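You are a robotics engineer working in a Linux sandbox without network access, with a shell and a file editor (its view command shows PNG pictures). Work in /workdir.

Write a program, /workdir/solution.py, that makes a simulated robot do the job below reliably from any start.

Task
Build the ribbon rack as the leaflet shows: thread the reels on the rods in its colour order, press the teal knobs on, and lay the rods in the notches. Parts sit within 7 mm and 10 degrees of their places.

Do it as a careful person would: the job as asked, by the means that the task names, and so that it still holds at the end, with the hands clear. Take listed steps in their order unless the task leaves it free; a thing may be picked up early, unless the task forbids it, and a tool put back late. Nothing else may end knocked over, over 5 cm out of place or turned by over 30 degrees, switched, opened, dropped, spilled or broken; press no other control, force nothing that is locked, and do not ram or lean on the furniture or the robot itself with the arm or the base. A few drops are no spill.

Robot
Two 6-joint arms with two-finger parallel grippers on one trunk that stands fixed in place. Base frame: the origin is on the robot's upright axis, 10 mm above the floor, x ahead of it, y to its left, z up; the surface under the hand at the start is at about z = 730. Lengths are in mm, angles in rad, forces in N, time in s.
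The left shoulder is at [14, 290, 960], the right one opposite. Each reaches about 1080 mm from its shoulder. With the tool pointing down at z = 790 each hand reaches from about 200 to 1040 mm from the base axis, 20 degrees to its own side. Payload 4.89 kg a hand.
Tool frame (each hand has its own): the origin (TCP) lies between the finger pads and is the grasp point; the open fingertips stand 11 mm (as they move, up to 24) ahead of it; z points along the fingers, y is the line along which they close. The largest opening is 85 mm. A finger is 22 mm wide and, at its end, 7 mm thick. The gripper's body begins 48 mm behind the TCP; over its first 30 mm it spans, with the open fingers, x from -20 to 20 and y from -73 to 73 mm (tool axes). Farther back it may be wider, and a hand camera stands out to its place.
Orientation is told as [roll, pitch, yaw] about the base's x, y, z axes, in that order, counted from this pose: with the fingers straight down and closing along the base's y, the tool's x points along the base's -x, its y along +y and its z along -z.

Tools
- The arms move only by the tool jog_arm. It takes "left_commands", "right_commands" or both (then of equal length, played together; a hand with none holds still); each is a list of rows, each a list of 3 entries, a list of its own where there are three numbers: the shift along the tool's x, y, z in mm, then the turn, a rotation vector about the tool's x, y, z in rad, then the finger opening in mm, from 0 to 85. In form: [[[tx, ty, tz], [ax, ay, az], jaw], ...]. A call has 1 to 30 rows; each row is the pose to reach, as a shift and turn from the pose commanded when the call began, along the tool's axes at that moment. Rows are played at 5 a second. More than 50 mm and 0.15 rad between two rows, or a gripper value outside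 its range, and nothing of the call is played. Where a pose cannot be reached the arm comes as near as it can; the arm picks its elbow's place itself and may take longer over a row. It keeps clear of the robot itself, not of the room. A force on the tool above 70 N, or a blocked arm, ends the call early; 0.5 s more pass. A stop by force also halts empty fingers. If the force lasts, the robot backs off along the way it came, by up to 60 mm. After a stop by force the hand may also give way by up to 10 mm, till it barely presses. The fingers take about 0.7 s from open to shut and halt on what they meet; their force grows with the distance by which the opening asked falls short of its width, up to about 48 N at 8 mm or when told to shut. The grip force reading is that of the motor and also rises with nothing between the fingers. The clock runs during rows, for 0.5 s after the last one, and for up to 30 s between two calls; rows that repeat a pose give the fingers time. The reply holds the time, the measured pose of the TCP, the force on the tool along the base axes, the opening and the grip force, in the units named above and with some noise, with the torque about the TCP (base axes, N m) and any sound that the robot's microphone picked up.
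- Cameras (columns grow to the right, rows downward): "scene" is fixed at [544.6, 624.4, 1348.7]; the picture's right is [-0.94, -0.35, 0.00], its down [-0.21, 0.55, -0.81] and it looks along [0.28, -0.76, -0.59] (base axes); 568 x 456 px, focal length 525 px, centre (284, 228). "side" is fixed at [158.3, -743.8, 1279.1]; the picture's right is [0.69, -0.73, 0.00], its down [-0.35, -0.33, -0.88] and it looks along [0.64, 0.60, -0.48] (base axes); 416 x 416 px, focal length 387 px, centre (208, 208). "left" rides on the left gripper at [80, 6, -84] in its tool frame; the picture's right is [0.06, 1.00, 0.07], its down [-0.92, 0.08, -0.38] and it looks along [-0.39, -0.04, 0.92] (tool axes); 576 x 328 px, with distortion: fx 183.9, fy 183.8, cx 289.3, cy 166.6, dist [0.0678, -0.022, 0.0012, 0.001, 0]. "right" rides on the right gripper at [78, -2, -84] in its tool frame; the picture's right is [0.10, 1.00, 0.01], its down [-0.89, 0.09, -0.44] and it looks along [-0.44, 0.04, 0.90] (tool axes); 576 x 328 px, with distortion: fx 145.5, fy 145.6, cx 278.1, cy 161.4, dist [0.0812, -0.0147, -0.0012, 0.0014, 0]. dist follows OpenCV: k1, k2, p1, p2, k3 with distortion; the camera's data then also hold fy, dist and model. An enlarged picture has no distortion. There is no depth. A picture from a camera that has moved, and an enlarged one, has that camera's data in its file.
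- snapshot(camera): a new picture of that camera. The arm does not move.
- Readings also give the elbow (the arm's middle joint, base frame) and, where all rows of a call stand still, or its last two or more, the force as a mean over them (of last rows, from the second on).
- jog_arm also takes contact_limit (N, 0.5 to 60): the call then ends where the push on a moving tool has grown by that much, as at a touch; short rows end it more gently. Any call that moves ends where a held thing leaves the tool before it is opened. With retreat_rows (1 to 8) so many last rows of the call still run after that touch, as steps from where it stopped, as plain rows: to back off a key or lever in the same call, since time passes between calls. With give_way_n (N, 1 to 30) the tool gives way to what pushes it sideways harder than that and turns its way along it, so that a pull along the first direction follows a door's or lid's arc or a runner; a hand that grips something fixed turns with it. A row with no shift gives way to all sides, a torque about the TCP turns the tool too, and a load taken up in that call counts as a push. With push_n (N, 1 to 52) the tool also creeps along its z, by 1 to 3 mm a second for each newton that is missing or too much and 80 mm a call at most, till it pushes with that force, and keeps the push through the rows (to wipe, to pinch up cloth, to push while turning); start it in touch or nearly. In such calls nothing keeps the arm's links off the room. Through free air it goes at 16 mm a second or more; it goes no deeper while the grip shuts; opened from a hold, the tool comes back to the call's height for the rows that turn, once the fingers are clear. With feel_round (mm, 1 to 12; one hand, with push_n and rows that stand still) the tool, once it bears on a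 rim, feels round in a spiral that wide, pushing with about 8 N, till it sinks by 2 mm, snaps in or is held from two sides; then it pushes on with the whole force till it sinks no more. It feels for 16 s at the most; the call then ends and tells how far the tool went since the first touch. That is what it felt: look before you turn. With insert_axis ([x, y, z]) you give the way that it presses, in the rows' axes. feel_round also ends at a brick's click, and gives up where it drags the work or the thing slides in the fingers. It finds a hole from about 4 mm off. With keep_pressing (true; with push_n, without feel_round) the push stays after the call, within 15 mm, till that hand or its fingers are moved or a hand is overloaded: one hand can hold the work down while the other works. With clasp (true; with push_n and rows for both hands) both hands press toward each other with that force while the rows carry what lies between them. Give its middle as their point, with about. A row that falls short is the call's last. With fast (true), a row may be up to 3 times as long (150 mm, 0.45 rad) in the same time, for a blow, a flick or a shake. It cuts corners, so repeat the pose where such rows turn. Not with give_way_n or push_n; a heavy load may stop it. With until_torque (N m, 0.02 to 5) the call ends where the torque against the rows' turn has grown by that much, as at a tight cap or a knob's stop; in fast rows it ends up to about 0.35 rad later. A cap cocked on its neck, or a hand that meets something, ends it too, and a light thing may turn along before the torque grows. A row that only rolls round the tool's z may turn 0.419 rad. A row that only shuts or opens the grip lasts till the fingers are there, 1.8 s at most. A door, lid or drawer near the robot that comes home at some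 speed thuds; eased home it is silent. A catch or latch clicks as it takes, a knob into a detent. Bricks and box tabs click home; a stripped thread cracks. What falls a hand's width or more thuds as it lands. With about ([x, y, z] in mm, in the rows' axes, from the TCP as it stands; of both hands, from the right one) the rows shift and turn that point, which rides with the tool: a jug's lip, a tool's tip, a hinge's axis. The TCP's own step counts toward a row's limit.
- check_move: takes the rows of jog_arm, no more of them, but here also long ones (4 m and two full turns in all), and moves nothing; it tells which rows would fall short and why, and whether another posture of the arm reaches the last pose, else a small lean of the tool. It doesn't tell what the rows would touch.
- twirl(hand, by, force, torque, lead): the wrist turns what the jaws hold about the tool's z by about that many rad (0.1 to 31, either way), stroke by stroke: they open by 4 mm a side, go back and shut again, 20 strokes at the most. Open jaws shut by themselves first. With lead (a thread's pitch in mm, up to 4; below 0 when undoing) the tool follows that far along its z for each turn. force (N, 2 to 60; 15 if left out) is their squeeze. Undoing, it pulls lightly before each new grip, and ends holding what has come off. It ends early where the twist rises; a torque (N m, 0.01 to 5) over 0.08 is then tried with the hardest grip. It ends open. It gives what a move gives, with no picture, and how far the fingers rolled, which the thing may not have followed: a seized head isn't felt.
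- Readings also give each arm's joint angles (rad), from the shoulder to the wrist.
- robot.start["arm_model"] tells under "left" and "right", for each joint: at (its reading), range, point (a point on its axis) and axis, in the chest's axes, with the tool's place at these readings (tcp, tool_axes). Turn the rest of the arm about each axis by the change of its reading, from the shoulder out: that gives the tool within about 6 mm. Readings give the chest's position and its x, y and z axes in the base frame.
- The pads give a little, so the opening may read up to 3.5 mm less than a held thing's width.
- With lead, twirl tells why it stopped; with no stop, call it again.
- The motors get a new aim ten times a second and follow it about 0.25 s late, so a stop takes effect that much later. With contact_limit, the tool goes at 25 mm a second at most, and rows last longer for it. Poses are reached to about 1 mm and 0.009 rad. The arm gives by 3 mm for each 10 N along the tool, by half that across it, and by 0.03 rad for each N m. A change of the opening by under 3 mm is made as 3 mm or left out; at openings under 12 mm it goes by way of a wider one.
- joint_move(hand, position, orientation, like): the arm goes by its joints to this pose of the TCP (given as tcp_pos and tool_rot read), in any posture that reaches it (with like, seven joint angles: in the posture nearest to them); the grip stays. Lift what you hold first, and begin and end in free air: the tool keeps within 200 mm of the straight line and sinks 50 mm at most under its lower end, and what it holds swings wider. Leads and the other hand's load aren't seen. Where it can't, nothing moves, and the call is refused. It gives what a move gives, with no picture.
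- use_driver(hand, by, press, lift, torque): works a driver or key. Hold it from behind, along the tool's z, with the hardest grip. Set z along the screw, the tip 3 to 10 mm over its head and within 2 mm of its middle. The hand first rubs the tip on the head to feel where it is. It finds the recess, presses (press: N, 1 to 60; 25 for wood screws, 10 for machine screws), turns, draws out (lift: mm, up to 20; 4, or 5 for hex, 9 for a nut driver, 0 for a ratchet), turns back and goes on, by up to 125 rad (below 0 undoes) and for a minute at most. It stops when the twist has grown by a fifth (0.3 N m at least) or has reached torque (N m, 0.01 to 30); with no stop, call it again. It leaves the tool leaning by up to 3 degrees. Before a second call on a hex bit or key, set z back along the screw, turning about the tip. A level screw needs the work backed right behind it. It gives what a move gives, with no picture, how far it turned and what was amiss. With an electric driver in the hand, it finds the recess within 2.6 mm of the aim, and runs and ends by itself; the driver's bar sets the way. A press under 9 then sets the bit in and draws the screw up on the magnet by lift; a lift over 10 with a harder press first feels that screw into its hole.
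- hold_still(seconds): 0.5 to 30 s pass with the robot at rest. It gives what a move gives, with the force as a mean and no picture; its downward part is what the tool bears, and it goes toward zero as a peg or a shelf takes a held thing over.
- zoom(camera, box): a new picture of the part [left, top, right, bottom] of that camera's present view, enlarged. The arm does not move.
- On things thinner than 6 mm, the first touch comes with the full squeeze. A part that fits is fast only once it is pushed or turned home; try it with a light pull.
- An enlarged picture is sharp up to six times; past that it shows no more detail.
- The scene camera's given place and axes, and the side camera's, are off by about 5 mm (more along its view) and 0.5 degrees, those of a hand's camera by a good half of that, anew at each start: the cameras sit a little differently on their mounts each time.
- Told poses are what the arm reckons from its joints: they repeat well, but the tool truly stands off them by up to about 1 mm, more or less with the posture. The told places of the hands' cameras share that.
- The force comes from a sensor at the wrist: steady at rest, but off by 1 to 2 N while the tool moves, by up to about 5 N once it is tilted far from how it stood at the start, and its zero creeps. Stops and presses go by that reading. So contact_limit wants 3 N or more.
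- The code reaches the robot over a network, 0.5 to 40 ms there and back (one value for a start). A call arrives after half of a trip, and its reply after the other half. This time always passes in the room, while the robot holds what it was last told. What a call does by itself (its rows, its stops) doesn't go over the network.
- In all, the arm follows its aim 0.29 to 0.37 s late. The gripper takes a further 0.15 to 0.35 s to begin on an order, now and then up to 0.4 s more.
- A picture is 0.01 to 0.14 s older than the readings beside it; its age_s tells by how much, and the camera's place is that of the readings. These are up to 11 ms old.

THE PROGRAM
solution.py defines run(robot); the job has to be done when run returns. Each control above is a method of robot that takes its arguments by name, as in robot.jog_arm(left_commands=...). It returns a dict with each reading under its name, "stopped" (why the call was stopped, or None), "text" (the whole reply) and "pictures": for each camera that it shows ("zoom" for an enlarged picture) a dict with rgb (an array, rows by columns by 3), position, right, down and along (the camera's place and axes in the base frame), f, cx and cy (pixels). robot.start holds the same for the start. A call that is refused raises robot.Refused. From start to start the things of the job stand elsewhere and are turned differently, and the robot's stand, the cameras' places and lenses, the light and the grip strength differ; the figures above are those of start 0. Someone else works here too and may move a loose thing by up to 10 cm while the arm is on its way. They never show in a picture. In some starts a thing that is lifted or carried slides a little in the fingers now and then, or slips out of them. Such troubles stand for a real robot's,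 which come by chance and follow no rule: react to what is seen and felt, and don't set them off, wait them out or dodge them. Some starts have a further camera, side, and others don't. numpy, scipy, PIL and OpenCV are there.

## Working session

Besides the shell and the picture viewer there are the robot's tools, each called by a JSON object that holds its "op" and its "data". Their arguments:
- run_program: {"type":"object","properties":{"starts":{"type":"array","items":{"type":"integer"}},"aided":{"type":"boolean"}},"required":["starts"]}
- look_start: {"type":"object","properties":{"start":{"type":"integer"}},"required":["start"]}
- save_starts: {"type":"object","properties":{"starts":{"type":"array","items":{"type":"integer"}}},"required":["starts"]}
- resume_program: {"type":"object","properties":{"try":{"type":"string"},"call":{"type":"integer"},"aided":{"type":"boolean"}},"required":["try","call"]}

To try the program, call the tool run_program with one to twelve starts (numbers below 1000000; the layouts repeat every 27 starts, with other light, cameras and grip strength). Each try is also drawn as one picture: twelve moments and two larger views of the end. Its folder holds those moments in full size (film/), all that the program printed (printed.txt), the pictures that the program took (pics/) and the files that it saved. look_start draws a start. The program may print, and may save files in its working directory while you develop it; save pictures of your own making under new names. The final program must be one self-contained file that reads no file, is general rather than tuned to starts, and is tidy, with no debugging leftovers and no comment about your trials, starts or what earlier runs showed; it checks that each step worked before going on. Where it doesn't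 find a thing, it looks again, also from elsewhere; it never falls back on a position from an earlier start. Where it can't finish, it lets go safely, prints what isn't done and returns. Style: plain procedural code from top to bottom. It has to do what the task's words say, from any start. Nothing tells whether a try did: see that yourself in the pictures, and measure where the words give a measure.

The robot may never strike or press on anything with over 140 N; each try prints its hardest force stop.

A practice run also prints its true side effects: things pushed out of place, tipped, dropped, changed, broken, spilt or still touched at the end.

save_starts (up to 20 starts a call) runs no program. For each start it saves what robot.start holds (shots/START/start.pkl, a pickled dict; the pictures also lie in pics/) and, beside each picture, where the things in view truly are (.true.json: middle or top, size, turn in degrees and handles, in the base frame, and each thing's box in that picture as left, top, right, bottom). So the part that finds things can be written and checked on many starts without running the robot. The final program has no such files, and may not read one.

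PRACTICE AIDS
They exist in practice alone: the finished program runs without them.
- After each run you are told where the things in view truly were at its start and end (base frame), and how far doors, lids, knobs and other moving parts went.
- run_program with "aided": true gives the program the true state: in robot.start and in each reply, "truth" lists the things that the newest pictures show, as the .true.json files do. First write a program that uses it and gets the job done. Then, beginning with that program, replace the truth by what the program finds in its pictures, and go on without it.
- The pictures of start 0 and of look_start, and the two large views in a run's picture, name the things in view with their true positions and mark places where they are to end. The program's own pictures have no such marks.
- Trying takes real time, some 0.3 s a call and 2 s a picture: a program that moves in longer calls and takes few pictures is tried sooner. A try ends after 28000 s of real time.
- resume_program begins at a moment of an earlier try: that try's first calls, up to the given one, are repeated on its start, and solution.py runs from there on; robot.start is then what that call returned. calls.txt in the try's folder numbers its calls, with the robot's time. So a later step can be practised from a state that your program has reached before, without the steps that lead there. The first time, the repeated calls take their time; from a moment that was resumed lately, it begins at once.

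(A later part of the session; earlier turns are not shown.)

```bash
cd /workdir && cat src/h_plan.py; cat res.sh; cat build.sh; cat runs/048_start134/printed.txt
```

```text
# ---------------------------------------------------------------- choosing grips, places and ways

def lean_of(thing):
    return np.degrees(np.arccos(np.clip(thing["pose"][2, 2], -1, 1)))


def spun(thing, pose):
    """All poses in which a thing looks the same, the first with its y axis level."""
    if thing["kind"] == "side":
        return [pose]
    first = np.arctan2(pose[2, 1], pose[2, 0]) if abs(pose[2, 2]) < 0.999 else -np.arctan2(pose[1, 0], pose[0, 0])
    return [pose @ frame(axes=turn((first + angle) * Z)) for angle in np.arange(24) * np.pi / 12]


def new_grip(thing, point, width, degrees, beyond, cost, aside=0.0, facing=np.eye(3)):
    """The tool's pose on a thing: leaning so from its axis, with the fingertips so far beyond the gripped point."""
    width *= thing["size"][0]
    axes = facing @ turn(np.radians(degrees) * Y) @ FINGERS_DOWN
    return {"tool": frame(thing["size"] * point, axes) @ frame((aside, 0, beyond - fingertip(width))), "width": width, "cost": cost}


def shallow_grip(thing, point, width, degrees, depth, cost, facing=np.eye(3)):
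    """A grip whose lowest finger corner reaches only so far under the gripped point."""
    aside = np.clip(degrees / 3, -7, 7)
    beyond = (depth - (11 - abs(aside)) * np.sin(np.radians(abs(degrees)))) / np.cos(np.radians(degrees))
    return new_grip(thing, point, width, degrees, beyond, cost, aside, facing)


def grips_on(thing):
    """The ways to hold a thing, the preferred first. Each comes a second time with the fingers only just open."""
    kind = thing["kind"]
    if kind in CARD:
        width = 2 * thing["shape"]["drums"][0][0]
        grips = [shallow_grip(thing, 0 * Z, width, a, 6, abs(a) / 12) for a in (0, 12, -12, 24, -24, 36, -36)]
        grips += [new_grip(thing, 0 * Z, width, a, 9, abs(a) / 8) for a in (50, -50, 65, -65, 82, -82)]
    elif kind == "side":
        grips = [new_grip(thing, (lean * 1.1, y, z), 8, a, 10, abs(y) / 25 + abs(a) / 15 + abs(lean),
                          facing=turn(np.radians(lean) * Y) @ turn(way * np.pi / 2 * Z))
                 for y, z in ((6, 50), (-16, 46), (36, 52), (58, 62), (-57, 42)) for a in (0, 20, -20)
                 for lean in (0, 4, -4) for way in (1, -1)]
        grips += [shallow_grip(thing, (0, y, z), width, a, 2.7, 9, turn(face * np.pi / 2 * Y) @ turn(np.radians(spin + way) * Z))
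                  for y, z, width, spin, leans in SIDE_EDGE_GRIPS for a in leans for face in (1, -1) for way in (0, 180)]
    elif kind == "knob":
        grips = [new_grip(thing, 22 * Z, 32, a, max(10 - abs(a) / 12, 5), abs(a) / 12) for a in range(-105, 106, 15)]
        grips += [shallow_grip(thing, 21 * Z, 32, a, 4.3, 6, turn(np.pi * X)) for a in (0, 18, -18, 35, -35, 48, -48)]
    elif thing["knob"]:
        reel = thing["reels"][0]
        grips = [new_grip(thing, (COLLAR + 3 * REEL) * Z, 2 * reel["shape"]["drums"][0][0], a, 11,
                          abs(abs(a) - 62) / 15 + (a < 0) + 35 * (reel["kind"] == "twine"))
                 for a in (45, -45, 55, -55, 65, -65, 75, -75, 85, -85, 105, -105)]
        grips += [dict(new_grip(thing, KNOB_HEAD * Z, 32, a, 2 + 1.5 / np.cos(np.radians(a)), cost, 7 * np.sign(a)), by_knob=True)
                  for a, cost in ((70, 0), (77, 0), (83, 2), (63, 5), (-70, 4), (-60, 3), (-45, 5)) if not thing.get("sags")]
    elif thing["reels"]:
        grips = [new_grip(thing, 140 * Z, 10, 0, min(25, 138 - COLLAR - REEL * len(thing["reels"])), 3)]
    else:
        grips = [new_grip(thing, 125 * Z, 10, a, 18, abs(a) / 12) for a in (0, 15, -15, 30, -30)]
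        grips += [new_grip(thing, z * Z, 10, a, beyond, 4 + abs(z - 55) / 30 - beyond / 4, -7 * np.sin(np.radians(2 * a)))
                  for z in (55, 75, 100) for a in (40, -40, 52, -52, 64, -64, 76, -76, 94, -94, 115, -115) for beyond in (1, 5)]
    fitting = []
    for grip, (wider, cost, gap) in itertools.product(grips, ((17, 0, 3), (7, 12, 0))):
        opening = min(grip["width"] + wider, 85)
        centres, radii = arm_balls("left", grip["tool"], opening)
        if (distance_to(dict(thing, pose=np.eye(4)), centres) - radii)[:-10].min() > gap:
            fitting.append(dict(grip, opening=opening, release=min(opening, grip["width"] + 12), cost=grip["cost"] + cost))
    return sorted(fitting, key=lambda grip: grip["cost"])


def backed_off(poses, rise):
    """Tool poses so much higher, after the fingers have first slid off along their pads."""
    raised = poses.copy()
    raised[..., :3, 3] += min(rise, 25) * unit(Z - poses[..., 2:3, 1] * poses[..., :3, 1]) + max(rise - 25, 0) * Z
    return raised


def easiest(hand, poses, opening, skip):
    """The cost of coming straight down to the best of these tool poses, and its index. What has failed costs more."""
    poses = np.array(poses)
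    spare = np.minimum(spare_reach(hand, poses), spare_reach(hand, frame(25 * Z) @ poses))
    usable = np.nonzero((spare > 0) & (poses[:, 2, 2] < -0.05) & (np.abs(poses[:, 2, 1]) < 0.6))[0]
    gaps = np.full(len(poses), 40.0)
    for lifts, slides in (([0], []), ([15, 35, 60, 90, 130, 200], [25, 55])):
        if len(usable):
            raised = np.array([frame(lift * Z) @ poses[usable] for lift in lifts] + [backed_off(poses[usable], s) for s in slides])
            gaps[usable] = np.minimum(gaps[usable], room_for(hand, raised, opening, skip).min(0))
            usable = usable[gaps[usable] > 1]
    if not len(usable):
        return np.inf, None
    poses = poses[usable]
    costs = (40 / np.minimum(gaps[usable], 20) - 2 + 10 / (spare[usable] + 5) + 0.12 * np.abs(roll_of(hand, poses))
             + 1 + poses[:, 2, 2] + 2 * np.abs(poses[:, 2, 1]) + np.maximum(-OUTWARD[hand] * poses[:, 1, 3], 0) / 500)
    for failed in job["tried"]:
        alike = (np.abs(poses[:, :3, 1] @ failed[:3, 1]) > 0.85) & (poses[:, :3, 2] @ failed[:3, 2] > 0.9)
        costs += 6 * (alike & (length((poses - failed)[:, :3, 3]) < 15))
    return costs.min(), usable[costs.argmin()]


def plan_move(thing, goals, skip=(), ignore=(), enough=0.0):
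    """The hand and the tool's pose on the thing with which it is best taken to one of the goals, or None."""
    best, starts = {"cost": np.inf}, spun(thing, thing["pose"])
    ends = [pose for goal in goals for pose in spun(thing, goal)]
    if thing["kind"] in CARD and lean_of(thing) > 40:
        starts += [pose @ frame(axes=turn(np.pi * X)) for pose in starts]
    for grip, hand in itertools.product(grips_on(thing), HANDS):
        if not ends or best["cost"] < max(grip["cost"] + 0.7, enough):
            break
        taking, index = easiest(hand, starts @ grip["tool"], grip["opening"], [thing["name"], *ignore])
        if grip["cost"] + taking < best["cost"]:
            cost = grip["cost"] + taking + easiest(hand, ends @ grip["tool"], grip["release"], [thing["name"], *skip])[0]
            if cost < best["cost"]:
                best = dict(grip, hand=hand, cost=cost, start=starts[index], thing=thing, goals=goals)
    return best if "hand" in best else None


def standing_places(thing, points):
    """The floor under these points, and how good a place each is to stand a thing on and work at it with either hand."""
    points = points * [1, 1, 0] + job["table"] * Z
    on_bench = carry(inverse(job["bench"]), points)
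    merit = np.minimum(on_bench[:, 0] + 40, 0) / 50 + np.minimum(job["clutter"].query(points + 40 * Z)[0], 170) / 30
    level = on_bench[:, 0] > -140
    for other in placed_things([thing["name"]]):
        if other["kind"] == "board":
            u, v, _ = own_points(other, points).T
            inside = -corner_distance(np.abs(u) - 121, np.abs(v + 40.5) - 163.5)
            points[inside > 0, 2] = other["pose"][2, 3]
            level &= (np.abs(inside) > 26) & (np.hypot(u, v) > 50) & (corner_distance(np.abs(u) - 40, np.abs(v - 80) - 14) > 28)
    near, far = np.full(len(points), 75.0), np.full(len(points), 160.0)
    for other in placed_things([thing["name"]]):
        if other["kind"] != "board":
            gaps = cKDTree(outline_of(other)[:, :2]).query(points[:, :2])[0] * (distance_to(other, points + 9 * Z) > 0)
            near = np.minimum(near, gaps)
            far = np.minimum(far, gaps + {"rod": 0, "side": 30, "base": 45, "leaflet": 0}.get(other["kind"], 999))
    spare = np.min([posture(hand, points + 230 * Z, -Z)[2] for hand in HANDS]
                   + [length((points - rest_pose(hand)[:3, 3])[:, :2]) - 190 for hand in HANDS], axis=0)
    merit += near / 12 + far / 22 + np.minimum(spare, 60) / 20 - np.abs(points[:, 1]) / 300
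    return points, np.where(level & (near > 30) & (spare > 0), merit, -np.inf)


def free_places(thing, count=3, slack=1.0):
    """The best places to stand a thing on, well apart, each with its merit."""
    points, merit = standing_places(thing, np.array(list(itertools.product(range(440, 860, 8), range(-360, 361, 8), [0.0]))))
    places, least = [], merit.max() - slack
    while len(places) < count and merit.max() > least:
        places.append((points[merit.argmax()], merit.max()))
        merit = np.where(length(points - places[-1][0]) > 70, merit, -np.inf)
    if not places:
        raise Trouble(f"there is no free place for the {thing['name']}")
    return places


def resting_goals(thing, fallen, *choice):
    """Poses in which the thing rests on a free place, clear of all else."""
    rests = resting_poses(thing, fallen)[:2 if thing["kind"] in ("side", "knob") else 1]
    turns = range(0, 360, 45) if fallen or thing["kind"] == "side" else [0]
    goals = [frame(point, turn(np.radians(angle) * Z)) @ shifted(rest, middle_of(dict(thing, pose=rest)) * [-fallen, -fallen, 0])
             for point, _ in free_places(thing, *choice) for rest in rests for angle in (turns if rest[2, 2] > -0.9 else [0])]
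    return [goal for goal in goals if free_space(outline_of(dict(thing, pose=goal)) + 3 * Z, 0, [thing["name"]]).min() > 4]


def plan_room(thing, goals, skip):
    """Where no grip serves: a move that lays the thing so that one does, or else shifts a part that is in the way."""
    upright = resting_goals(thing, False, 6, 6)
    grip = plan_move(thing, upright)
    if grip:
        return grip
    halts = [pose for pose in resting_goals(thing, True, 6, 6) if lean_of(thing) > 10
             and plan_move(dict(thing, pose=pose), goals + upright, skip, enough=1e3)]
    grip = plan_move(thing, halts)
    loose = [other for other in placed_things([thing["name"]]) if other["kind"] not in ("base", "board", "leaflet")
             and "seat" not in other and grips_on(other)]
    loose.sort(key=lambda other: distance_to(thing, outline_of(other)).min() - np.ptp(outline_of(other)[:, 2]) / 2)
    for count in range(1, 5):
        if not grip and plan_move(thing, goals + upright + halts, skip, [other["name"] for other in loose[:count]]):
            for other in loose[:count][::-1]:
                away = [goal for goal in resting_goals(other, False, 6, 6) if length((goal - other["pose"])[:2, 3]) > 90]
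                grip = grip or plan_move(other, away)
    if not grip:
        raise Trouble(f"the {thing['name']} is out of the hands' reach")
    return grip


def within_reach(hand, pose):
    """The pose, drawn in toward the arm's foot if it is too far out."""
    inward = unit((np.array([60, 420 * OUTWARD[hand], 0]) - pose[:3, 3]) * [1, 1, 0])
    drawn = (shifted(pose, pull * inward) for pull in range(0, 200, 4))
    return next((near for near in drawn if posture(hand, near[:3, 3], near[:3, 2])[2] > 0), pose)


def load_points(hand, poses):
    """Points on the fingertips and on what they hold, for these tool poses."""
    points = np.array(rectangle(-11, 11, -45, 45, 24), float)
    if job["held"].get("hand") == hand:
        points = np.vstack([points, outline_of(dict(job["held"]["thing"], pose=job["held"]["pose"]))[::3]])
    return points @ np.swapaxes(poses[..., :3, :3], -1, -2) + poses[..., None, :3, 3]


def upward(hand, pose, rise):
    return [within_reach(hand, step) for step in straight(pose, shifted(pose, rise * Z), 35)]


def climb(hand, pose, height):
    """The way up from a pose until the fingers, their load and the camera are so high over the table."""
    lowest = min(load_points(hand, pose)[:, 2].min(), (pose @ job["mount"][hand])[2, 3] - 25)
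    return upward(hand, pose, max(job["table"] + height - lowest, 0))


def way_to(hand, goal):
    """Up, across and down to a pose, no higher than there is need to. A load stays low if all other parts are placed."""
    ways, low = [], job["held"].get("hand") == hand and len(placed_things()) + 1 == len(job["things"])
    for height, upright in itertools.product(low * (80, 140) + (195, 245, 300, 350), (False, True)):
        up, down = climb(hand, tool(hand), height), climb(hand, goal, height)[::-1]
        corners = [up[-1], down[0]]
        if upright:
            middle = within_reach(hand, frame((up[-1] + down[0])[:3, 3] / 2, FINGERS_DOWN))[:3, 3]
            corners.insert(1, pose_with_roll(hand, middle, -Z, np.mean(roll_of(hand, np.array(corners)))))
        across = np.array([pose for a, b in zip(corners, corners[1:]) for pose in sweep(hand, a, b)])
        points = load_points(hand, across)
        gaps = (room_for(hand, across, max(job["opening"][hand], 50)), free_space(points, 0) - 10,
                points[..., 2] - job["table"] - 20, 25 + 3 * (spare_reach(hand, across) + 3))
        ways.append((min(map(np.min, gaps)), up + list(across) + down))
        if ways[-1][0] >= 25:
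            break
    gap, path = max(ways, key=lambda way: way[0])
    if gap < 3:
        raise Trouble("the arm finds no free way")
    return [pose for a, b in zip([tool(hand)] + path, path + [goal]) for pose in straight(a, b)]
#!/bin/bash
# res.sh RUN CALL bodyfile : builds a solution.py that resumes at a step start
cd /workdir
python - "$@" <<'P'
import sys,glob,re
run,call,body=sys.argv[1:4]
s=''.join(open(f).read() for f in sorted(glob.glob('src/[a-y]_*.py')))+open('dbg.py').read()
s+=re.sub(r'def run\(robot\):.*','',open('src/z_main.py').read(),flags=re.S)
s+=f'\nRES_FILE="/workdir/runs/{run}/states.pkl"; RES_LENS="/workdir/runs/{run}/tour1.pkl"; RES_CALL={call}\n'+open(body).read()+open('m_res.py').read()
open('solution.py','w').write(s)
P
python -m py_compile solution.py
#!/bin/bash
# usage: build.sh [main file] ; FINAL=1 strips debug lines
cd /workdir
main=${1:-src/z_main.py}
if [ -n "$FINAL" ]; then cat src/[a-y]_*.py $main | grep -v '# dbg' > solution.py
else cat src/[a-y]_*.py dbg.py $main > solution.py; fi
python -m py_compile solution.py && wc -l solution.py
Trouble: the twine rod did not go into its place
Trouble: the twine rod did not go into its place
Trouble: the twine rod did not go into its place
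Trouble: the twine rod did not go into its place
Trouble: the twine rod did not go into its place
Trouble: the base is not where it was expected
Trouble: the twine rod did not go into its place
Trouble: the base is not where it was expected
Not done: lay the twine rod into its notches
```

```bash
cd /workdir && ./build.sh && cat src/c_see.py
```

```text
1823 solution.py


# ---------------------------------------------------------------- pictures

def told_camera(picture):
    axes = np.column_stack([picture["right"], picture["down"], picture["along"]])
    return frame(picture["position"], Rotation.from_matrix(axes).as_matrix())


def camera_of(view):
    return view["told"] @ job["camera_fix"][view["hand"]]


def project(view, points):
    local = carry(inverse(camera_of(view)), points)
    return local[..., :2] / np.maximum(local[..., 2:], 1e-3) * view["f"] + view["centre"]


def rays(view, pixels):
    local = np.concatenate([(pixels - view["centre"]) / view["f"], np.ones_like(pixels[..., :1])], axis=-1)
    return local @ camera_of(view)[:3, :3].T


def in_view(view, pixels):
    rows, columns = view["valid"].shape
    u, v = np.clip(pixels[..., 0], 0, columns - 1), np.clip(pixels[..., 1], 0, rows - 1)
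    return view["valid"][v.astype(int), u.astype(int)]


def colours_at(view, points):
    pixels = project(view, points)
    pixels = np.round(pixels[in_view(view, pixels) & ~behind_others(view, points)]).astype(int)
    return view["rgb"][pixels[:, 1], pixels[:, 0]].astype(float)


def has_finish(colours, finish):
    r, g, b = np.moveaxis(np.asarray(colours, float), -1, 0)
    return {"wood": (b < 0.88 * r) & (b < g) & (g < 1.03 * r), "pink": (r > 0.95 * g) & (b > 0.83 * g),
            "teal": (g > 1.2 * r) & (b > 0.8 * g) & (b < 1.25 * g), "print": r > 0.9 * g, "any": r >= 0}[finish]


def edge_key(pixels, angles):
    """Place and direction of an edge as one point, so that near means alike in both."""
    return np.column_stack([pixels, 4 * np.cos(2 * angles), 4 * np.sin(2 * angles)])


def make_view(hand, picture, valid=None):
    """A picture together with its colour edges, located to a fraction of a pixel."""
    rgb = picture["rgb"]
    valid = np.ones(rgb.shape[:2], bool) if valid is None else valid
    valid = ndimage.binary_erosion(valid, iterations=3)
    soft = np.log(cv2.GaussianBlur(rgb.astype(np.float32), (0, 0), 0.9) + 50)
    du, dv = (cv2.Scharr(soft, cv2.CV_32F, *order) / 32 for order in ((1, 0), (0, 1)))
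    uu, uv, vv = (du * du).sum(2), (du * dv).sum(2), (dv * dv).sum(2)
    strength = np.sqrt((uu + vv + np.hypot(uu - vv, 2 * uv)) / 2)
    grain = max(0.012, 3.0 * np.percentile(strength[valid], 30))
    v, u = np.nonzero(valid & (strength > np.maximum(grain, 0.2 * cv2.dilate(strength, np.ones((7, 7))))))
    across = np.arctan2(2 * uv[v, u], (uu - vv)[v, u]) / 2
    step = heading(across)[:, :2]
    pixels = np.column_stack([u, v]).astype(float)
    before, after = (ndimage.map_coordinates(strength, (pixels + k * step).T[::-1], order=1) for k in (-1, 1))
    peak = strength[v, u]
    crest = (peak > before) & (peak >= after) & (2 * peak - before - after > 0.12 * peak)
    pixels += step * ((after - before) / np.maximum(2 * (2 * peak - before - after), 1e-9))[:, None]
    pixels, angles = pixels[crest], across[crest] + np.pi / 2
    return {"hand": hand, "told": told_camera(picture), "f": picture["f"], "rgb": rgb, "valid": valid,
            "centre": np.array([picture["cx"], picture["cy"]]) - 0.5, "pixels": pixels, "angles": angles,
            "tree": cKDTree(edge_key(pixels, angles))}


def stitch(hand, tiles):
    """One wide view from enlarged pictures that were taken from the same place."""
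    f = min(tile["f"] for tile in tiles)
    spans = np.array([[(np.array(corner) - [t["cx"], t["cy"]]) / t["f"] for corner in ((0, 0), t["rgb"].shape[1::-1])]
                      for t in tiles])
    centre = -spans.min((0, 1)) * f
    size = tuple((spans.max((0, 1)) * f + centre).astype(int))
    total, weight = np.zeros(size[::-1] + (3,), np.float32), np.zeros(size[::-1], np.float32)
    for tile in tiles:
        k = f / tile["f"]
        warp = np.array([[k, 0, centre[0] - 0.5 - k * (tile["cx"] - 0.5)], [0, k, centre[1] - 0.5 - k * (tile["cy"] - 0.5)]])
        inner = np.pad(np.ones(np.array(tile["rgb"].shape[:2]) - 4, np.uint8), 2)
        share = cv2.warpAffine(cv2.distanceTransform(inner, cv2.DIST_L1, 3), warp, size)
        image = cv2.warpAffine(tile["rgb"].astype(np.float32), warp, size, flags=cv2.INTER_CUBIC)
        both = (share > 0.5) & (weight > 0.5)
        if both.any():
            image *= np.median((total[both].sum(1) / weight[both] + 1) / (image[both].sum(1) + 1))
        total += image * share[..., None]
        weight += share
    rgb = np.clip(total / np.maximum(weight, 1e-3)[..., None], 0, None).astype(np.uint16)
    return make_view(hand, dict(tiles[0], rgb=rgb, f=f, cx=centre[0], cy=centre[1]), weight > 0.5)


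# ---------------------------------------------------------------- fitting shapes to edges

def new_thing(kind):
    size = np.full(3, 1.0 if kind == "leaflet" else job["scale"])
    return {"kind": kind, "name": kind, "shape": SHAPES[kind], "pose": None, "size": size, "match": 0.0}


def points_of(thing, points):
    return carry(thing["pose"], np.asarray(points) * thing["size"])


def own_points(thing, points):
    return carry(inverse(thing["pose"]), points) / thing["size"]


def outline_of(thing):
    if "outline" not in thing["shape"]:
        thing["shape"]["outline"] = shape_edges(thing["shape"], 6)[0]
    return points_of(thing, thing["shape"]["outline"])


def middle_of(thing):
    points = own_points(thing, outline_of(thing))
    return points_of(thing, (points.min(0) + points.max(0)) / 2)


def rod_shape(reels, knob):
    """The shape of a rod with reels, which have some play, and perhaps the knob on it. Its core is what has none."""
    radius, top = reels[0]["shape"]["drums"][0][0], COLLAR + REEL * len(reels)
    stack, rims = [(radius, COLLAR, top)], [(radius, COLLAR), (radius, top), (radius - 3.05, top), (9.45, top)]
    drums, circles = SHAPES["rod"]["drums"], SHAPES["rod"]["circles"]
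    core = {"drums": [(4.9, top, 147.5)], "circles": circles[-1:], "pitch": 1}
    if knob:
        drums = drums[:-1] + [(radius, low + KNOB_SEAT, high + KNOB_SEAT) for radius, low, high in SHAPES["knob"]["drums"]]
        circles = circles[:-1] + [(radius, z + KNOB_SEAT) for radius, z in SHAPES["knob"]["circles"]]
        core = {"drums": drums, "bulk": stack, "circles": circles, "pitch": 2}
    return {"drums": drums + stack, "circles": circles + rims, "pitch": 2.5, "play": 0.4, "core": core,
            "body": "any", "finish": "teal" if knob else "any", "spots": rectangle(-5, 5, -5, 5, KNOB_SEAT + 25)}


def distance_to(thing, points):
    return solid_distance(thing["shape"], own_points(thing, points)) * thing["size"][0]


def without(view, things):
    """The view less the parts that these things cover."""
    valid = view["valid"].astype(np.uint8)
    for thing in things:
        if thing["pose"] is not None:
            points = outline_of(thing)
            points = points[carry(inverse(camera_of(view)), points)[:, 2] > 20]
            if len(points):
                cv2.fillConvexPoly(valid, cv2.convexHull(project(view, points).astype(np.int32)), 0)
    return dict(view, valid=valid > 0)


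def among_others(view, thing, extra=()):
    """The view, knowing of the other things that may hide parts of this one."""
    eye, middle = camera_of(view)[:3, 3], middle_of(thing)
    shares = np.linspace(0, 1, 20)
    sight, girth = eye + np.outer(shares, middle - eye), shares * length(outline_of(thing) - middle).max() + 20
    others = [other for other in placed_things([thing["name"]]) if other["kind"] != "board"] + list(extra)
    return dict(view, others=[other for other in others if (distance_to(other, sight) < girth).any()])


def behind_others(view, points):
    eye = camera_of(view)[:3, 3]
    hidden, ranges = np.zeros(len(points), bool), length(eye - points)
    for other in view.get("others", ()):
        open_rays, along = np.nonzero(~hidden)[0], np.full(len(points), 3.0)
        for _ in range(16):
            if len(open_rays):
                gaps = distance_to(other, (points + (eye - points) * (along / ranges)[:, None])[open_rays])
                hidden[open_rays] = gaps < 0.2
                along[open_rays] += np.maximum(gaps, 2)
                open_rays = np.nonzero(~hidden & (along < ranges))[0]
    return hidden


def colour_of(thing, views, spots):
    colours = np.vstack([colours_at(view, points_of(thing, spots)) for view in views])
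    return np.median(colours, axis=0) if len(colours) else np.zeros(3)


def tint(colour):
    """A colour without its brightness."""
    logs = np.log(np.asarray(colour, float) + 10)
    return logs - logs.mean(-1, keepdims=True)


def reel_tint(reel, views):
    """The tint of a reel's label as it would be in white light, judged against the bare card round its hole."""
    hub = 7.7 * heading(np.arange(25.0)) + 8.8 * Z
    tints = [tint(colour_of(reel, [view], reel["shape"]["spots"])) - tint(colour_of(reel, [view], hub))
             for view in views if own_points(reel, camera_of(view)[:3, 3])[2] > 30]
    return np.median(tints or [np.zeros(3)], axis=0) + tint(CARD[reel["kind"]])


def visible_edges(thing, view):
    """The edge points of a thing that a view should show, in the frame of its shape."""
    eye = own_points(thing, camera_of(view)[:3, 3])
    points, ways = shape_edges(thing["shape"], thing["shape"]["pitch"], eye)
    keep = in_view(view, project(view, points_of(thing, points))) & (length(np.cross(ways, unit(eye - points))) > 0.15)
    keep[keep] = ~hidden_by(thing["shape"], points[keep], eye)
    keep[keep] = ~behind_others(view, points_of(thing, points[keep]))
    return points[keep], ways[keep]


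def match_edges(view, points, ways):
    """For each edge point: the normal of the sight plane through the nearest like edge, and its distance off it."""
    pixels = project(view, points)
    run = project(view, points + 0.1 * ways) - pixels
    angles = np.arctan2(run[:, 1], run[:, 0])
    eye = camera_of(view)[:3, 3]
    if not len(view["pixels"]):
        return np.zeros_like(points), np.zeros(len(points)), np.full(len(points), 1e3), np.ones(len(points))
    _, nearest = view["tree"].query(edge_key(pixels, angles))
    normals = unit(np.cross(rays(view, view["pixels"][nearest]), ways))
    off = ((points - eye) * normals).sum(1)
    pixel = (points - eye) @ camera_of(view)[:3, 2] / view["f"]
    apart = np.maximum(np.abs(off), (length(view["pixels"][nearest] - pixels) - 1) * pixel)
    apart[np.abs(np.sin(view["angles"][nearest] - angles)) > 0.4] = 1e3
    return normals, off, apart, pixel


def fit(thing, views, shift=5.0, rise=5.0, tilt=0.0, spin=0.1, grow=0.0, reach=3.0, least_seen=0.3):
    """A copy of the thing, moved within the given freedoms until its edges lie on those in the views.

    Its "match" is the share of its visible edges that were found, or less if too little of it is in sight.
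    """
    thing = dict(thing, match=0.0)
    stiffness = np.diag(1 / np.maximum([shift, shift, rise, tilt, tilt, spin, grow], 1e-5) ** 2)
    moved, rounds = np.zeros(7), int(5 + 3 * np.log(reach))
    fewest = least_seen * len(shape_edges(thing["shape"], thing["shape"]["pitch"])[0])
    for count in range(rounds):
        if count in (0, rounds - 4):
            edges = [(view, *visible_edges(thing, view)) for view in views]
            edges = [entry for entry in edges if len(entry[1]) >= 20]
            views = [entry[0] for entry in edges]
            if not edges:
                return dict(thing, match=0.0)
        place, axes = thing["pose"][:3, 3], thing["pose"][:3, :3]
        normal, pull, hits = stiffness.copy(), -stiffness @ moved, []
        for view, points, ways in edges:
            arms = points_of(thing, points) - place
            normals, off, apart, pixel = match_edges(view, place + arms, ways @ axes.T)
            fine = 0.5 * pixel + (0.15 if len(views) == 1 else 0.35) + thing["shape"].get("play", 0)
            weight = 0.2 / fine ** 2 / (1 + (apart / np.maximum(reach * 0.65 ** count, fine)) ** 2) ** 2
            rows = np.column_stack([normals, np.cross(arms, normals), (arms * normals).sum(1)])
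            normal += rows.T @ (rows * weight[:, None])
            pull -= rows.T @ (weight * off)
            hits.append(apart < 1.3 * fine)
        step = np.linalg.solve(normal, pull)
        moved += step
        hits = np.concatenate(hits)
        thing.update(pose=frame(place + step[:3], turn(step[3:6]) @ axes),
                     size=thing["size"] * (1 + step[6]), match=hits.sum() / max(len(hits) + 8, fewest))
    return thing
```

{"op": "run_program", "data": {"starts": [134,80,53], "aided": true}}

```text
start 134: the program ran to its end; ended at 938 s after 665 calls; force stops 0; side effects: none; picture: runs/049_start134/film.png
truly, at the start (base frame, mm): ribbon rack base middle [670.0, -143.0, 741.0], turned -5.0 degrees; rack side middle [757.0, 124.0, 792.0], turned 85.0 degrees; reel rod middle [790.0, 213.0, 813.0], turned 134.0 degrees; pink twine reel middle [758.0, -18.0, 741.0], turned -35.0 degrees; yellow twine reel middle [606.0, -330.0, 749.0], turned -50.0 degrees; green twine reel middle [531.0, 258.0, 749.0], turned -170.0 degrees; blue twine reel middle [551.0, -306.0, 749.0], turned -83.0 degrees; purple twine reel middle [497.0, 34.0, 749.0], turned -151.0 degrees; red twine reel middle [558.0, -499.0, 749.0], turned 145.0 degrees; rack side middle [714.0, -441.0, 792.0], turned 75.0 degrees; reel rod middle [673.0, -446.0, 813.0], turned 85.0 degrees; blue ribbon reel middle [673.0, 215.0, 749.0], turned -107.0 degrees; red ribbon reel middle [636.0, 97.0, 749.0], turned -9.0 degrees; yellow ribbon reel middle [571.0, -381.0, 749.0], turned 154.0 degrees; purple ribbon reel middle [491.0, 180.0, 749.0], turned -2.0 degrees; pink ribbon reel middle [425.0, -333.0, 741.0], turned -2.0 degrees
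truly, at the end (base frame, mm): ribbon rack base middle [670.0, -144.0, 741.0], turned -5.0 degrees; rack side middle [607.0, -140.0, 787.0], turned 85.0 degrees; reel rod middle [664.0, -109.0, 823.0], turned -95.0 degrees; pink twine reel middle [622.0, -177.0, 788.0], turned 85.0 degrees; yellow twine reel middle [640.0, -178.0, 788.0], turned -95.0 degrees; green twine reel middle [657.0, -180.0, 788.0], turned 85.0 degrees; blue twine reel middle [675.0, -181.0, 788.0], turned -95.0 degrees; purple twine reel middle [692.0, -183.0, 788.0], turned 85.0 degrees; red twine reel middle [710.0, -184.0, 788.0], turned -95.0 degrees; rack side middle [734.0, -150.0, 787.0], turned 85.0 degrees; reel rod middle [659.0, -180.0, 789.0], turned 85.0 degrees; blue ribbon reel middle [627.0, -106.0, 822.0], turned 85.0 degrees; red ribbon reel middle [645.0, -108.0, 822.0], turned -95.0 degrees; yellow ribbon reel middle [665.0, -109.0, 822.0], turned 85.0 degrees; purple ribbon reel middle [683.0, -111.0, 822.0], turned -95.0 degrees; pink ribbon reel middle [701.0, -112.0, 822.0], turned -95.0 degrees
Trouble: the base is not where it was expected
Trouble: the twine rod did not go into its place
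Trouble: the base is not where it was expected
The ribbon rack is built.

start 80: the program ran to its end; ended at 924 s after 642 calls; force stops 0; side effects: none; picture: runs/049_start80/film.png
truly, at the start (base frame, mm): ribbon rack base middle [670.0, -143.0, 741.0], turned -5.0 degrees; rack side middle [757.0, 124.0, 792.0], turned 85.0 degrees; reel rod middle [790.0, 213.0, 813.0], turned 134.0 degrees; pink twine reel middle [758.0, -18.0, 741.0], turned -35.0 degrees; yellow twine reel middle [606.0, -330.0, 749.0], turned -50.0 degrees; green twine reel middle [531.0, 258.0, 749.0], turned -170.0 degrees; blue twine reel middle [551.0, -306.0, 749.0], turned -83.0 degrees; purple twine reel middle [497.0, 34.0, 749.0], turned -151.0 degrees; red twine reel middle [558.0, -499.0, 749.0], turned 145.0 degrees; rack side middle [714.0, -441.0, 792.0], turned 75.0 degrees; reel rod middle [673.0, -446.0, 813.0], turned 85.0 degrees; blue ribbon reel middle [673.0, 215.0, 749.0], turned -107.0 degrees; red ribbon reel middle [636.0, 97.0, 749.0], turned -9.0 degrees; yellow ribbon reel middle [571.0, -381.0, 749.0], turned 154.0 degrees; purple ribbon reel middle [491.0, 180.0, 749.0], turned -2.0 degrees; pink ribbon reel middle [425.0, -333.0, 741.0], turned -2.0 degrees
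truly, at the end (base frame, mm): ribbon rack base middle [671.0, -143.0, 741.0], turned -5.0 degrees; rack side middle [608.0, -138.0, 787.0], turned 85.0 degrees; reel rod middle [665.0, -107.0, 823.0], turned -95.0 degrees; pink twine reel middle [623.0, -174.0, 788.0], turned 85.0 degrees; yellow twine reel middle [640.0, -176.0, 788.0], turned -95.0 degrees; green twine reel middle [658.0, -177.0, 788.0], turned 85.0 degrees; blue twine reel middle [676.0, -179.0, 788.0], turned -95.0 degrees; purple twine reel middle [693.0, -180.0, 788.0], turned 85.0 degrees; red twine reel middle [711.0, -182.0, 788.0], turned -94.0 degrees; rack side middle [735.0, -149.0, 787.0], turned 85.0 degrees; reel rod middle [660.0, -177.0, 789.0], turned 85.0 degrees; blue ribbon reel middle [628.0, -105.0, 822.0], turned 85.0 degrees; red ribbon reel middle [646.0, -106.0, 822.0], turned -94.0 degrees; yellow ribbon reel middle [667.0, -108.0, 822.0], turned -95.0 degrees; purple ribbon reel middle [685.0, -109.0, 822.0], turned -95.0 degrees; pink ribbon reel middle [702.0, -110.0, 822.0], turned -95.0 degrees
Trouble: the yellow twine reel is not where it was expected
Trouble: the twine rod did not go into its place
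Trouble: the base is not where it was expected
The ribbon rack is built.

start 53: the program ran to its end; ended at 881 s after 566 calls; force stops 0; side effects: none; picture: runs/049_start53/film.png
truly, at the start (base frame, mm): ribbon rack base middle [670.0, -143.0, 741.0], turned -5.0 degrees; rack side middle [757.0, 124.0, 792.0], turned 85.0 degrees; reel rod middle [790.0, 213.0, 813.0], turned 134.0 degrees; pink twine reel middle [758.0, -18.0, 741.0], turned -35.0 degrees; yellow twine reel middle [606.0, -330.0, 749.0], turned -50.0 degrees; green twine reel middle [531.0, 258.0, 749.0], turned -170.0 degrees; blue twine reel middle [551.0, -306.0, 749.0], turned -83.0 degrees; purple twine reel middle [497.0, 34.0, 749.0], turned -151.0 degrees; red twine reel middle [558.0, -499.0, 749.0], turned 145.0 degrees; rack side middle [714.0, -441.0, 792.0], turned 75.0 degrees; reel rod middle [673.0, -446.0, 813.0], turned 85.0 degrees; blue ribbon reel middle [673.0, 215.0, 749.0], turned -107.0 degrees; red ribbon reel middle [636.0, 97.0, 749.0], turned -9.0 degrees; yellow ribbon reel middle [571.0, -381.0, 749.0], turned 154.0 degrees; purple ribbon reel middle [491.0, 180.0, 749.0], turned -2.0 degrees; pink ribbon reel middle [425.0, -333.0, 741.0], turned -2.0 degrees
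truly, at the end (base frame, mm): ribbon rack base middle [671.0, -149.0, 741.0], turned -7.0 degrees; rack side middle [607.0, -142.0, 787.0], turned 84.0 degrees; reel rod middle [664.0, -114.0, 823.0], turned -97.0 degrees; pink twine reel middle [619.0, -178.0, 788.0], turned -97.0 degrees; yellow twine reel middle [636.0, -180.0, 788.0], turned -97.0 degrees; green twine reel middle [654.0, -182.0, 788.0], turned 83.0 degrees; blue twine reel middle [672.0, -184.0, 788.0], turned -97.0 degrees; purple twine reel middle [689.0, -186.0, 788.0], turned 83.0 degrees; red twine reel middle [707.0, -189.0, 788.0], turned -97.0 degrees; rack side middle [732.0, -157.0, 787.0], turned 83.0 degrees; reel rod middle [656.0, -182.0, 789.0], turned 83.0 degrees; blue ribbon reel middle [628.0, -109.0, 822.0], turned 83.0 degrees; red ribbon reel middle [645.0, -111.0, 822.0], turned -97.0 degrees; yellow ribbon reel middle [666.0, -114.0, 822.0], turned 83.0 degrees; purple ribbon reel middle [684.0, -116.0, 822.0], turned -97.0 degrees; pink ribbon reel middle [701.0, -118.0, 822.0], turned -97.0 degrees
Trouble: the second side slipped out of the fingers
Trouble: the twine rod did not go into its place
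The ribbon rack is built.
```

```bash
cd /workdir && for s in 134 80 53; do echo == $s; awk '/STEP lay_rod \(.twine/{f=1} f' runs/049_start$s/log.txt | cut -c1-150 | head -48; done; cat lk.py
```

```text
== 134
 702.0 STEP lay_rod ('twine',) 0 call 449
 702.0 take twine rod right 12.91 [488.02 -63.17 731.24] 0.0 60.0
 708.4   place twine rod 0.86 [1.7  0.69 0.01]
 708.4   core 0.85 [-0.09  0.09  0.04]
 711.3   place twine rod 0.73 [ 1.2  -0.03  0.06]
 711.3   core 0.54 [0.48 0.37 0.15]
 714.7   width 30.5 31.38 71.7 [-0.53  0.45  0.17]
 720.8   load twine rod 0.8 [-0.41 -1.12 -0.14] [ 0.18 -0.08 -0.31]
 720.8   core 0.58 [0.04 0.17 0.54]
 723.0   load twine rod 0.8 [-0.4  -0.31  0.29] [ 0.03  0.15 -0.04]
 723.0   core 0.58 [-0.11  0.04  0.17]
 723.0   aside? 0.44 0.55
 723.0   place base 0.44 [-0.77  0.13 -0.01]
 723.0 TROUBLE the base is not where it was expected
 723.0 STEP lay_rod ('twine',) 1 call 461
 739.1 stock []
 744.4   load twine rod 0.82 [-0.38  0.29  0.31] [ 0.01  0.27 -0.01]
 744.4   core 0.59 [-0.06  0.05  0.47]
 746.5   load twine rod 0.77 [-0.16 -0.12  0.47] [ 0.02 -0.14 -0.03]
 746.5   core 0.57 [-0.12  0.03  0.3 ]
 746.5   aside? 0.37 0.58
 746.5   place base 0.58 [ 1.59 -6.86  0.  ]
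 752.7   stop stopped in row 14 (right hand): the force on the tool changed by as much as was asked; the
 752.7   in [ 0.1  -0.2  19.18] [0. 0. 0.] [0.6, 1.1, 0.8]
 753.8   load twine rod 0.78 [-0.28 -0.4   0.01] [ 0.06 -0.22 -0.1 ]
 753.8   core 0.58 [0.27 0.02 1.28]
 757.6   stop stopped in row 11 (right hand): the force on the tool changed by as much as was asked; the
 757.6   in [ 1.89  0.83 25.9 ] [2.4 0.  0. ] [0.2, 0.9, 0.9]
 758.7   load twine rod 0.79 [ 0.28 -0.23  0.05] [ 0.03 -0.36 -0.06]
 758.7   core 0.72 [0.04 0.36 0.78]
 763.9   stop stopped in row 12 (right hand): the force on the tool changed by as much as was asked; the
 763.9   in [ 1.23  2.46 20.65] [1.2  2.08 0.  ] [1.3, 1.5, -0.3]
 764.9   load twine rod 0.75 [-0.17  0.02  0.22] [ 0.02  0.08 -0.03]
 764.9   core 0.62 [0.04 0.12 0.76]
 769.1   stop stopped in row 13 (right hand): the force on the tool changed by as much as was asked; the
 769.1   in [-1.49  2.02 20.77] [-1.2   2.08  0.  ] [-0.4, 1.2, 0.0]
 770.2   load twine rod 0.75 [-0.39 -0.14  0.3 ] [ 0.02  0.13 -0.02]
 770.2   core 0.59 [0.05 0.13 0.93]
 774.1   stop stopped in row 11 (right hand): the force on the tool changed by as much as was asked; the
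 774.1   in [-2.22  1.24 23.14] [-2.4  0.   0. ] [0.4, 1.4, 1.0]
 775.2   load twine rod 0.74 [-0.1  -0.25  0.37] [-0.04  0.09  0.08]
 775.2   core 0.64 [-0.11  0.23  0.35]
 779.1   stop stopped in row 11 (right hand): the force on the tool changed by as much as was asked; the
 779.1   in [-0.79 -2.8  23.48] [-1.2  -2.08  0.  ] [-0.2, 0.4, 1.0]
 780.2   load twine rod 0.78 [-0.43 -0.    0.15] [-0.09  0.09  0.16]
 780.2   core 0.63 [0.04 0.11 0.88]
 783.7   stop stopped in row 9 (right hand): the force on the tool changed by as much as was asked; the 
 783.7   in [ 0.98 -1.39 29.41] [ 1.2  -2.08  0.  ] [1.0, 0.3, 0.1]
== 80
 722.0 STEP lay_rod ('twine',) 0 call 460
 722.0 take twine rod right 12.93 [487.09 -64.95 730.64] 0.0 60.0
 728.6   place twine rod 0.73 [ 0.79  0.58 -0.01]
 728.6   core 0.33 [-0.38 -0.08 -0.03]
 731.5   place twine rod 0.7 [ 0.68  0.27 -0.02]
 731.5   core 0.25 [ 0.11 -0.07  0.08]
 735.6   width 31.2 31.37 38.1 [-0.48 -0.61 -0.07]
 741.8   load twine rod 0.79 [-1.08  0.58  1.58] [-0.04  0.42  0.06]
 741.8   core 0.51 [-1.27 -0.06 -1.45]
 744.0   load twine rod 0.82 [0.38 0.14 0.09] [-0.13  1.69  0.23]
 744.0   core 0.59 [-0.35  0.01 -0.33]
 744.0   aside? 0.35 0.72
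 744.0   place base 0.72 [-1.15 -7.45 -0.01]
 750.5   stop stopped in row 16 (right hand): the force on the tool changed by as much as was asked; the
 750.5   in [-0.27  0.79 15.33] [0. 0. 0.] [0.6, 1.0, 0.6]
 751.8   slipped? 0.68 0.84
 751.8   load twine rod 0.84 [ 3.7  -0.15 -0.22] [ 0.03  0.18 -0.05]
 751.8   core 0.59 [-0.75 -0.02  0.04]
 758.6   stop stopped in row 13 (right hand): the force on the tool changed by as much as was asked; the
 758.6   in [ 2.83  0.69 19.23] [2.4 0.  0. ] [-0.5, 1.0, 0.6]
 759.7   slipped? 0.69 0.82
 759.7   load twine rod 0.82 [ 3.    0.01 -7.6 ] [-0.    3.07 -0.01]
 759.7   core 0.53 [-0.16  0.06  0.1 ]
 766.6   stop stopped in row 13 (right hand): the force on the tool changed by as much as was asked; the
 766.6   in [ 1.04  1.34 19.2 ] [1.2  2.08 0.  ] [0.5, 0.7, 0.2]
 767.9   load twine rod 0.79 [-0.43 -0.15 -1.45] [ 0.05 -0.62 -0.11]
 767.9   core 0.44 [-1.95  0.3   0.78]
 772.0   stop stopped in row 12 (right hand): the force on the tool changed by as much as was asked; the
 772.0   in [-0.13  2.56 21.43] [-1.2   2.08  0.  ] [-0.5, 0.6, 0.7]
 773.1   load twine rod 0.82 [ 1.1  -0.43 -0.2 ] [ 0.    0.86 -0.01]
 773.1   core 0.51 [-2.24  0.3  -0.31]
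 777.3   stop stopped in row 12 (right hand): the force on the tool changed by as much as was asked; the
 777.3   in [-2.45 -0.65 22.35] [-2.4  0.   0. ] [0.2, 1.6, 0.8]
 778.4   load twine rod 0.82 [ 0.15  0.15 -0.56] [-0.    0.66 -0.  ]
 778.4   core 0.51 [-0.11 -0.03  0.31]
 782.6   stop stopped in row 12 (right hand): the force on the tool changed by as much as was asked; the
 782.6   in [-1.12 -2.98 21.13] [-1.2  -2.08  0.  ] [1.4, 1.1, 1.7]
 783.6   load twine rod 0.82 [-0.17  0.13 -0.76] [-0.01  0.19  0.01]
 783.6   core 0.53 [-0.1  -0.01  0.94]
 788.3   stop stopped in row 9 (right hand): the force on the tool changed by as much as was asked; the 
 788.3   in [ 1.46 -3.1  27.42] [ 1.2  -2.08  0.  ] [0.3, 1.1, -0.1]
 789.4   load twine rod 0.73 [ 0.95 -0.17 -0.25] [ 0.    0.12 -0.  ]
 789.4   core 0.31 [-0.07  0.11  0.28]
 789.4 TROUBLE the twine rod did not go into its place
 789.4 STEP lay_rod ('twine',) 1 call 501
 805.5 stock [('base', None)]
 813.4   load twine rod 0.77 [-0.66  0.26 -0.46] [ 0.03  0.13 -0.06]
 813.4   core 0.47 [-0.43  0.09 -0.06]
== 53
 751.7 STEP lay_rod ('twine',) 0 call 479
 751.7 take twine rod right 12.91 [486.52 -65.87 732.35] 0.0 60.0
 758.4   place twine rod 0.82 [ 1.45  0.65 -0.02]
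 758.4   core 0.82 [-0.02 -0.   -0.04]
 761.3   place twine rod 0.77 [1.17 0.36 0.03]
 761.3   core 0.75 [0.15 0.03 0.09]
 765.2   width 30.4 31.4 36.8 [ 0.6  -0.48  0.06]
 771.4   load twine rod 0.75 [ 0.02  0.42 -0.14] [-0.09 -0.68  0.15]
 771.4   core 0.65 [0.66 0.32 1.85]
 773.6   load twine rod 0.74 [ 0.34 -0.61  0.06] [-0.02  0.23  0.03]
 773.6   core 0.69 [ 0.16 -0.18  0.31]
 773.6   aside? 0.23 0.67
 773.6   place base 0.67 [-0.24 -7.64 -0.01]
 779.4   stop stopped in row 11 (right hand): the force on the tool changed by as much as was asked; the
 779.4   in [ 0.24  0.1  23.88] [0. 0. 0.] [0.5, 0.9, 1.6]
 780.4   slipped? 0.69 0.77
 780.4   load twine rod 0.69 [0.16 0.36 0.68] [-0.    0.23  0.01]
 780.4   core 0.66 [0.16 0.18 0.04]
 786.7   stop stopped in row 11 (right hand): the force on the tool changed by as much as was asked; the
 786.7   in [ 2.07  0.18 23.5 ] [2.4 0.  0. ] [0.4, -0.4, 2.5]
 787.8   load twine rod 0.74 [ 0.11 -0.12  0.26] [-0.    0.31  0.  ]
 787.8   core 0.62 [ 0.43 -0.14  0.35]
 792.1   stop stopped in row 13 (right hand): the force on the tool changed by as much as was asked; the
 792.1   in [ 1.59  3.35 19.97] [1.2  2.08 0.  ] [0.7, 0.4, -0.2]
 793.2   load twine rod 0.77 [ 0.52 -0.12  0.18] [ 0.04  0.9  -0.07]
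 793.2   core 0.59 [ 0.14 -0.1   0.79]
 797.9   stop stopped in row 14 (right hand): the force on the tool changed by as much as was asked; the
 797.9   in [-1.15  2.65 16.09] [-1.2   2.08  0.  ] [0.6, 1.6, -0.3]
 799.1   load twine rod 0.75 [ 0.2   0.29 -0.05] [-0.04  0.51  0.07]
 799.1   core 0.57 [0.19 0.12 1.09]
 803.6   stop stopped in row 14 (right hand): the force on the tool changed by as much as was asked; the
 803.6   in [-2.49  0.85 18.38] [-2.4  0.   0. ] [0.9, 0.8, 0.2]
 804.9   load twine rod 0.78 [-0.53 -0.05 -0.23] [ 0.04 -0.4  -0.07]
 804.9   core 0.5 [ 0.21 -0.03  0.41]
 810.2   stop stopped in row 12 (right hand): the force on the tool changed by as much as was asked; the
 810.2   in [-1.2  -2.37 20.63] [-1.2  -2.08  0.  ] [1.0, 0.8, 1.4]
 811.2   load twine rod 0.81 [ 0.28 -0.39  0.48] [ 0.    0.14 -0.  ]
 811.2   core 0.51 [-0.07  0.09  0.46]
 815.6   stop stopped in row 13 (right hand): the force on the tool changed by as much as was asked; the
 815.6   in [ 1.11 -2.53 20.51] [ 1.2  -2.08  0.  ] [0.4, 0.6, -0.8]
 816.7   load twine rod 0.81 [ 0.02  0.33 -0.09] [ 0.03 -0.12 -0.05]
 816.7   core 0.56 [-0.04 -0.03 -0.16]
 816.7 TROUBLE the twine rod did not go into its place
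 816.7 STEP lay_rod ('twine',) 1 call 520
 833.0 stock []
 838.6   load twine rod 0.78 [-0.   -0.15 -0.08] [-0.09  0.22  0.17]
 838.6   core 0.48 [-0.14  0.09 -0.16]
 840.8   load twine rod 0.8 [-0.16 -0.25 -0.05] [ 0.06  0.12 -0.11]
from dev import *
# lk.py run time[:tag] ...
run=sys.argv[1]; use(run); L=looks(run); ims=[];labs=[]
for a in sys.argv[2:]:
    t,_,tag=a.partition(':')
    for l in L:
        if abs(l['time']-float(t))<0.3 and (tag in l['tag'] or tag in l['thing']['name']):
            v=unslim(l['view']); im=draw(v,[l['found']]); im[~v['valid']]=im[~v['valid']]//2+np.uint8([0,0,40])
            k=420/max(im.shape); ims.append(cv2.resize(im,None,fx=k,fy=k,interpolation=cv2.INTER_AREA if k<1 else cv2.INTER_CUBIC)); labs.append(f"{t} {l['tag']} {l['thing']['name']} {l['found']['match']:.2f}")
mont(ims,'v/a.png',3,labels=labs)
```

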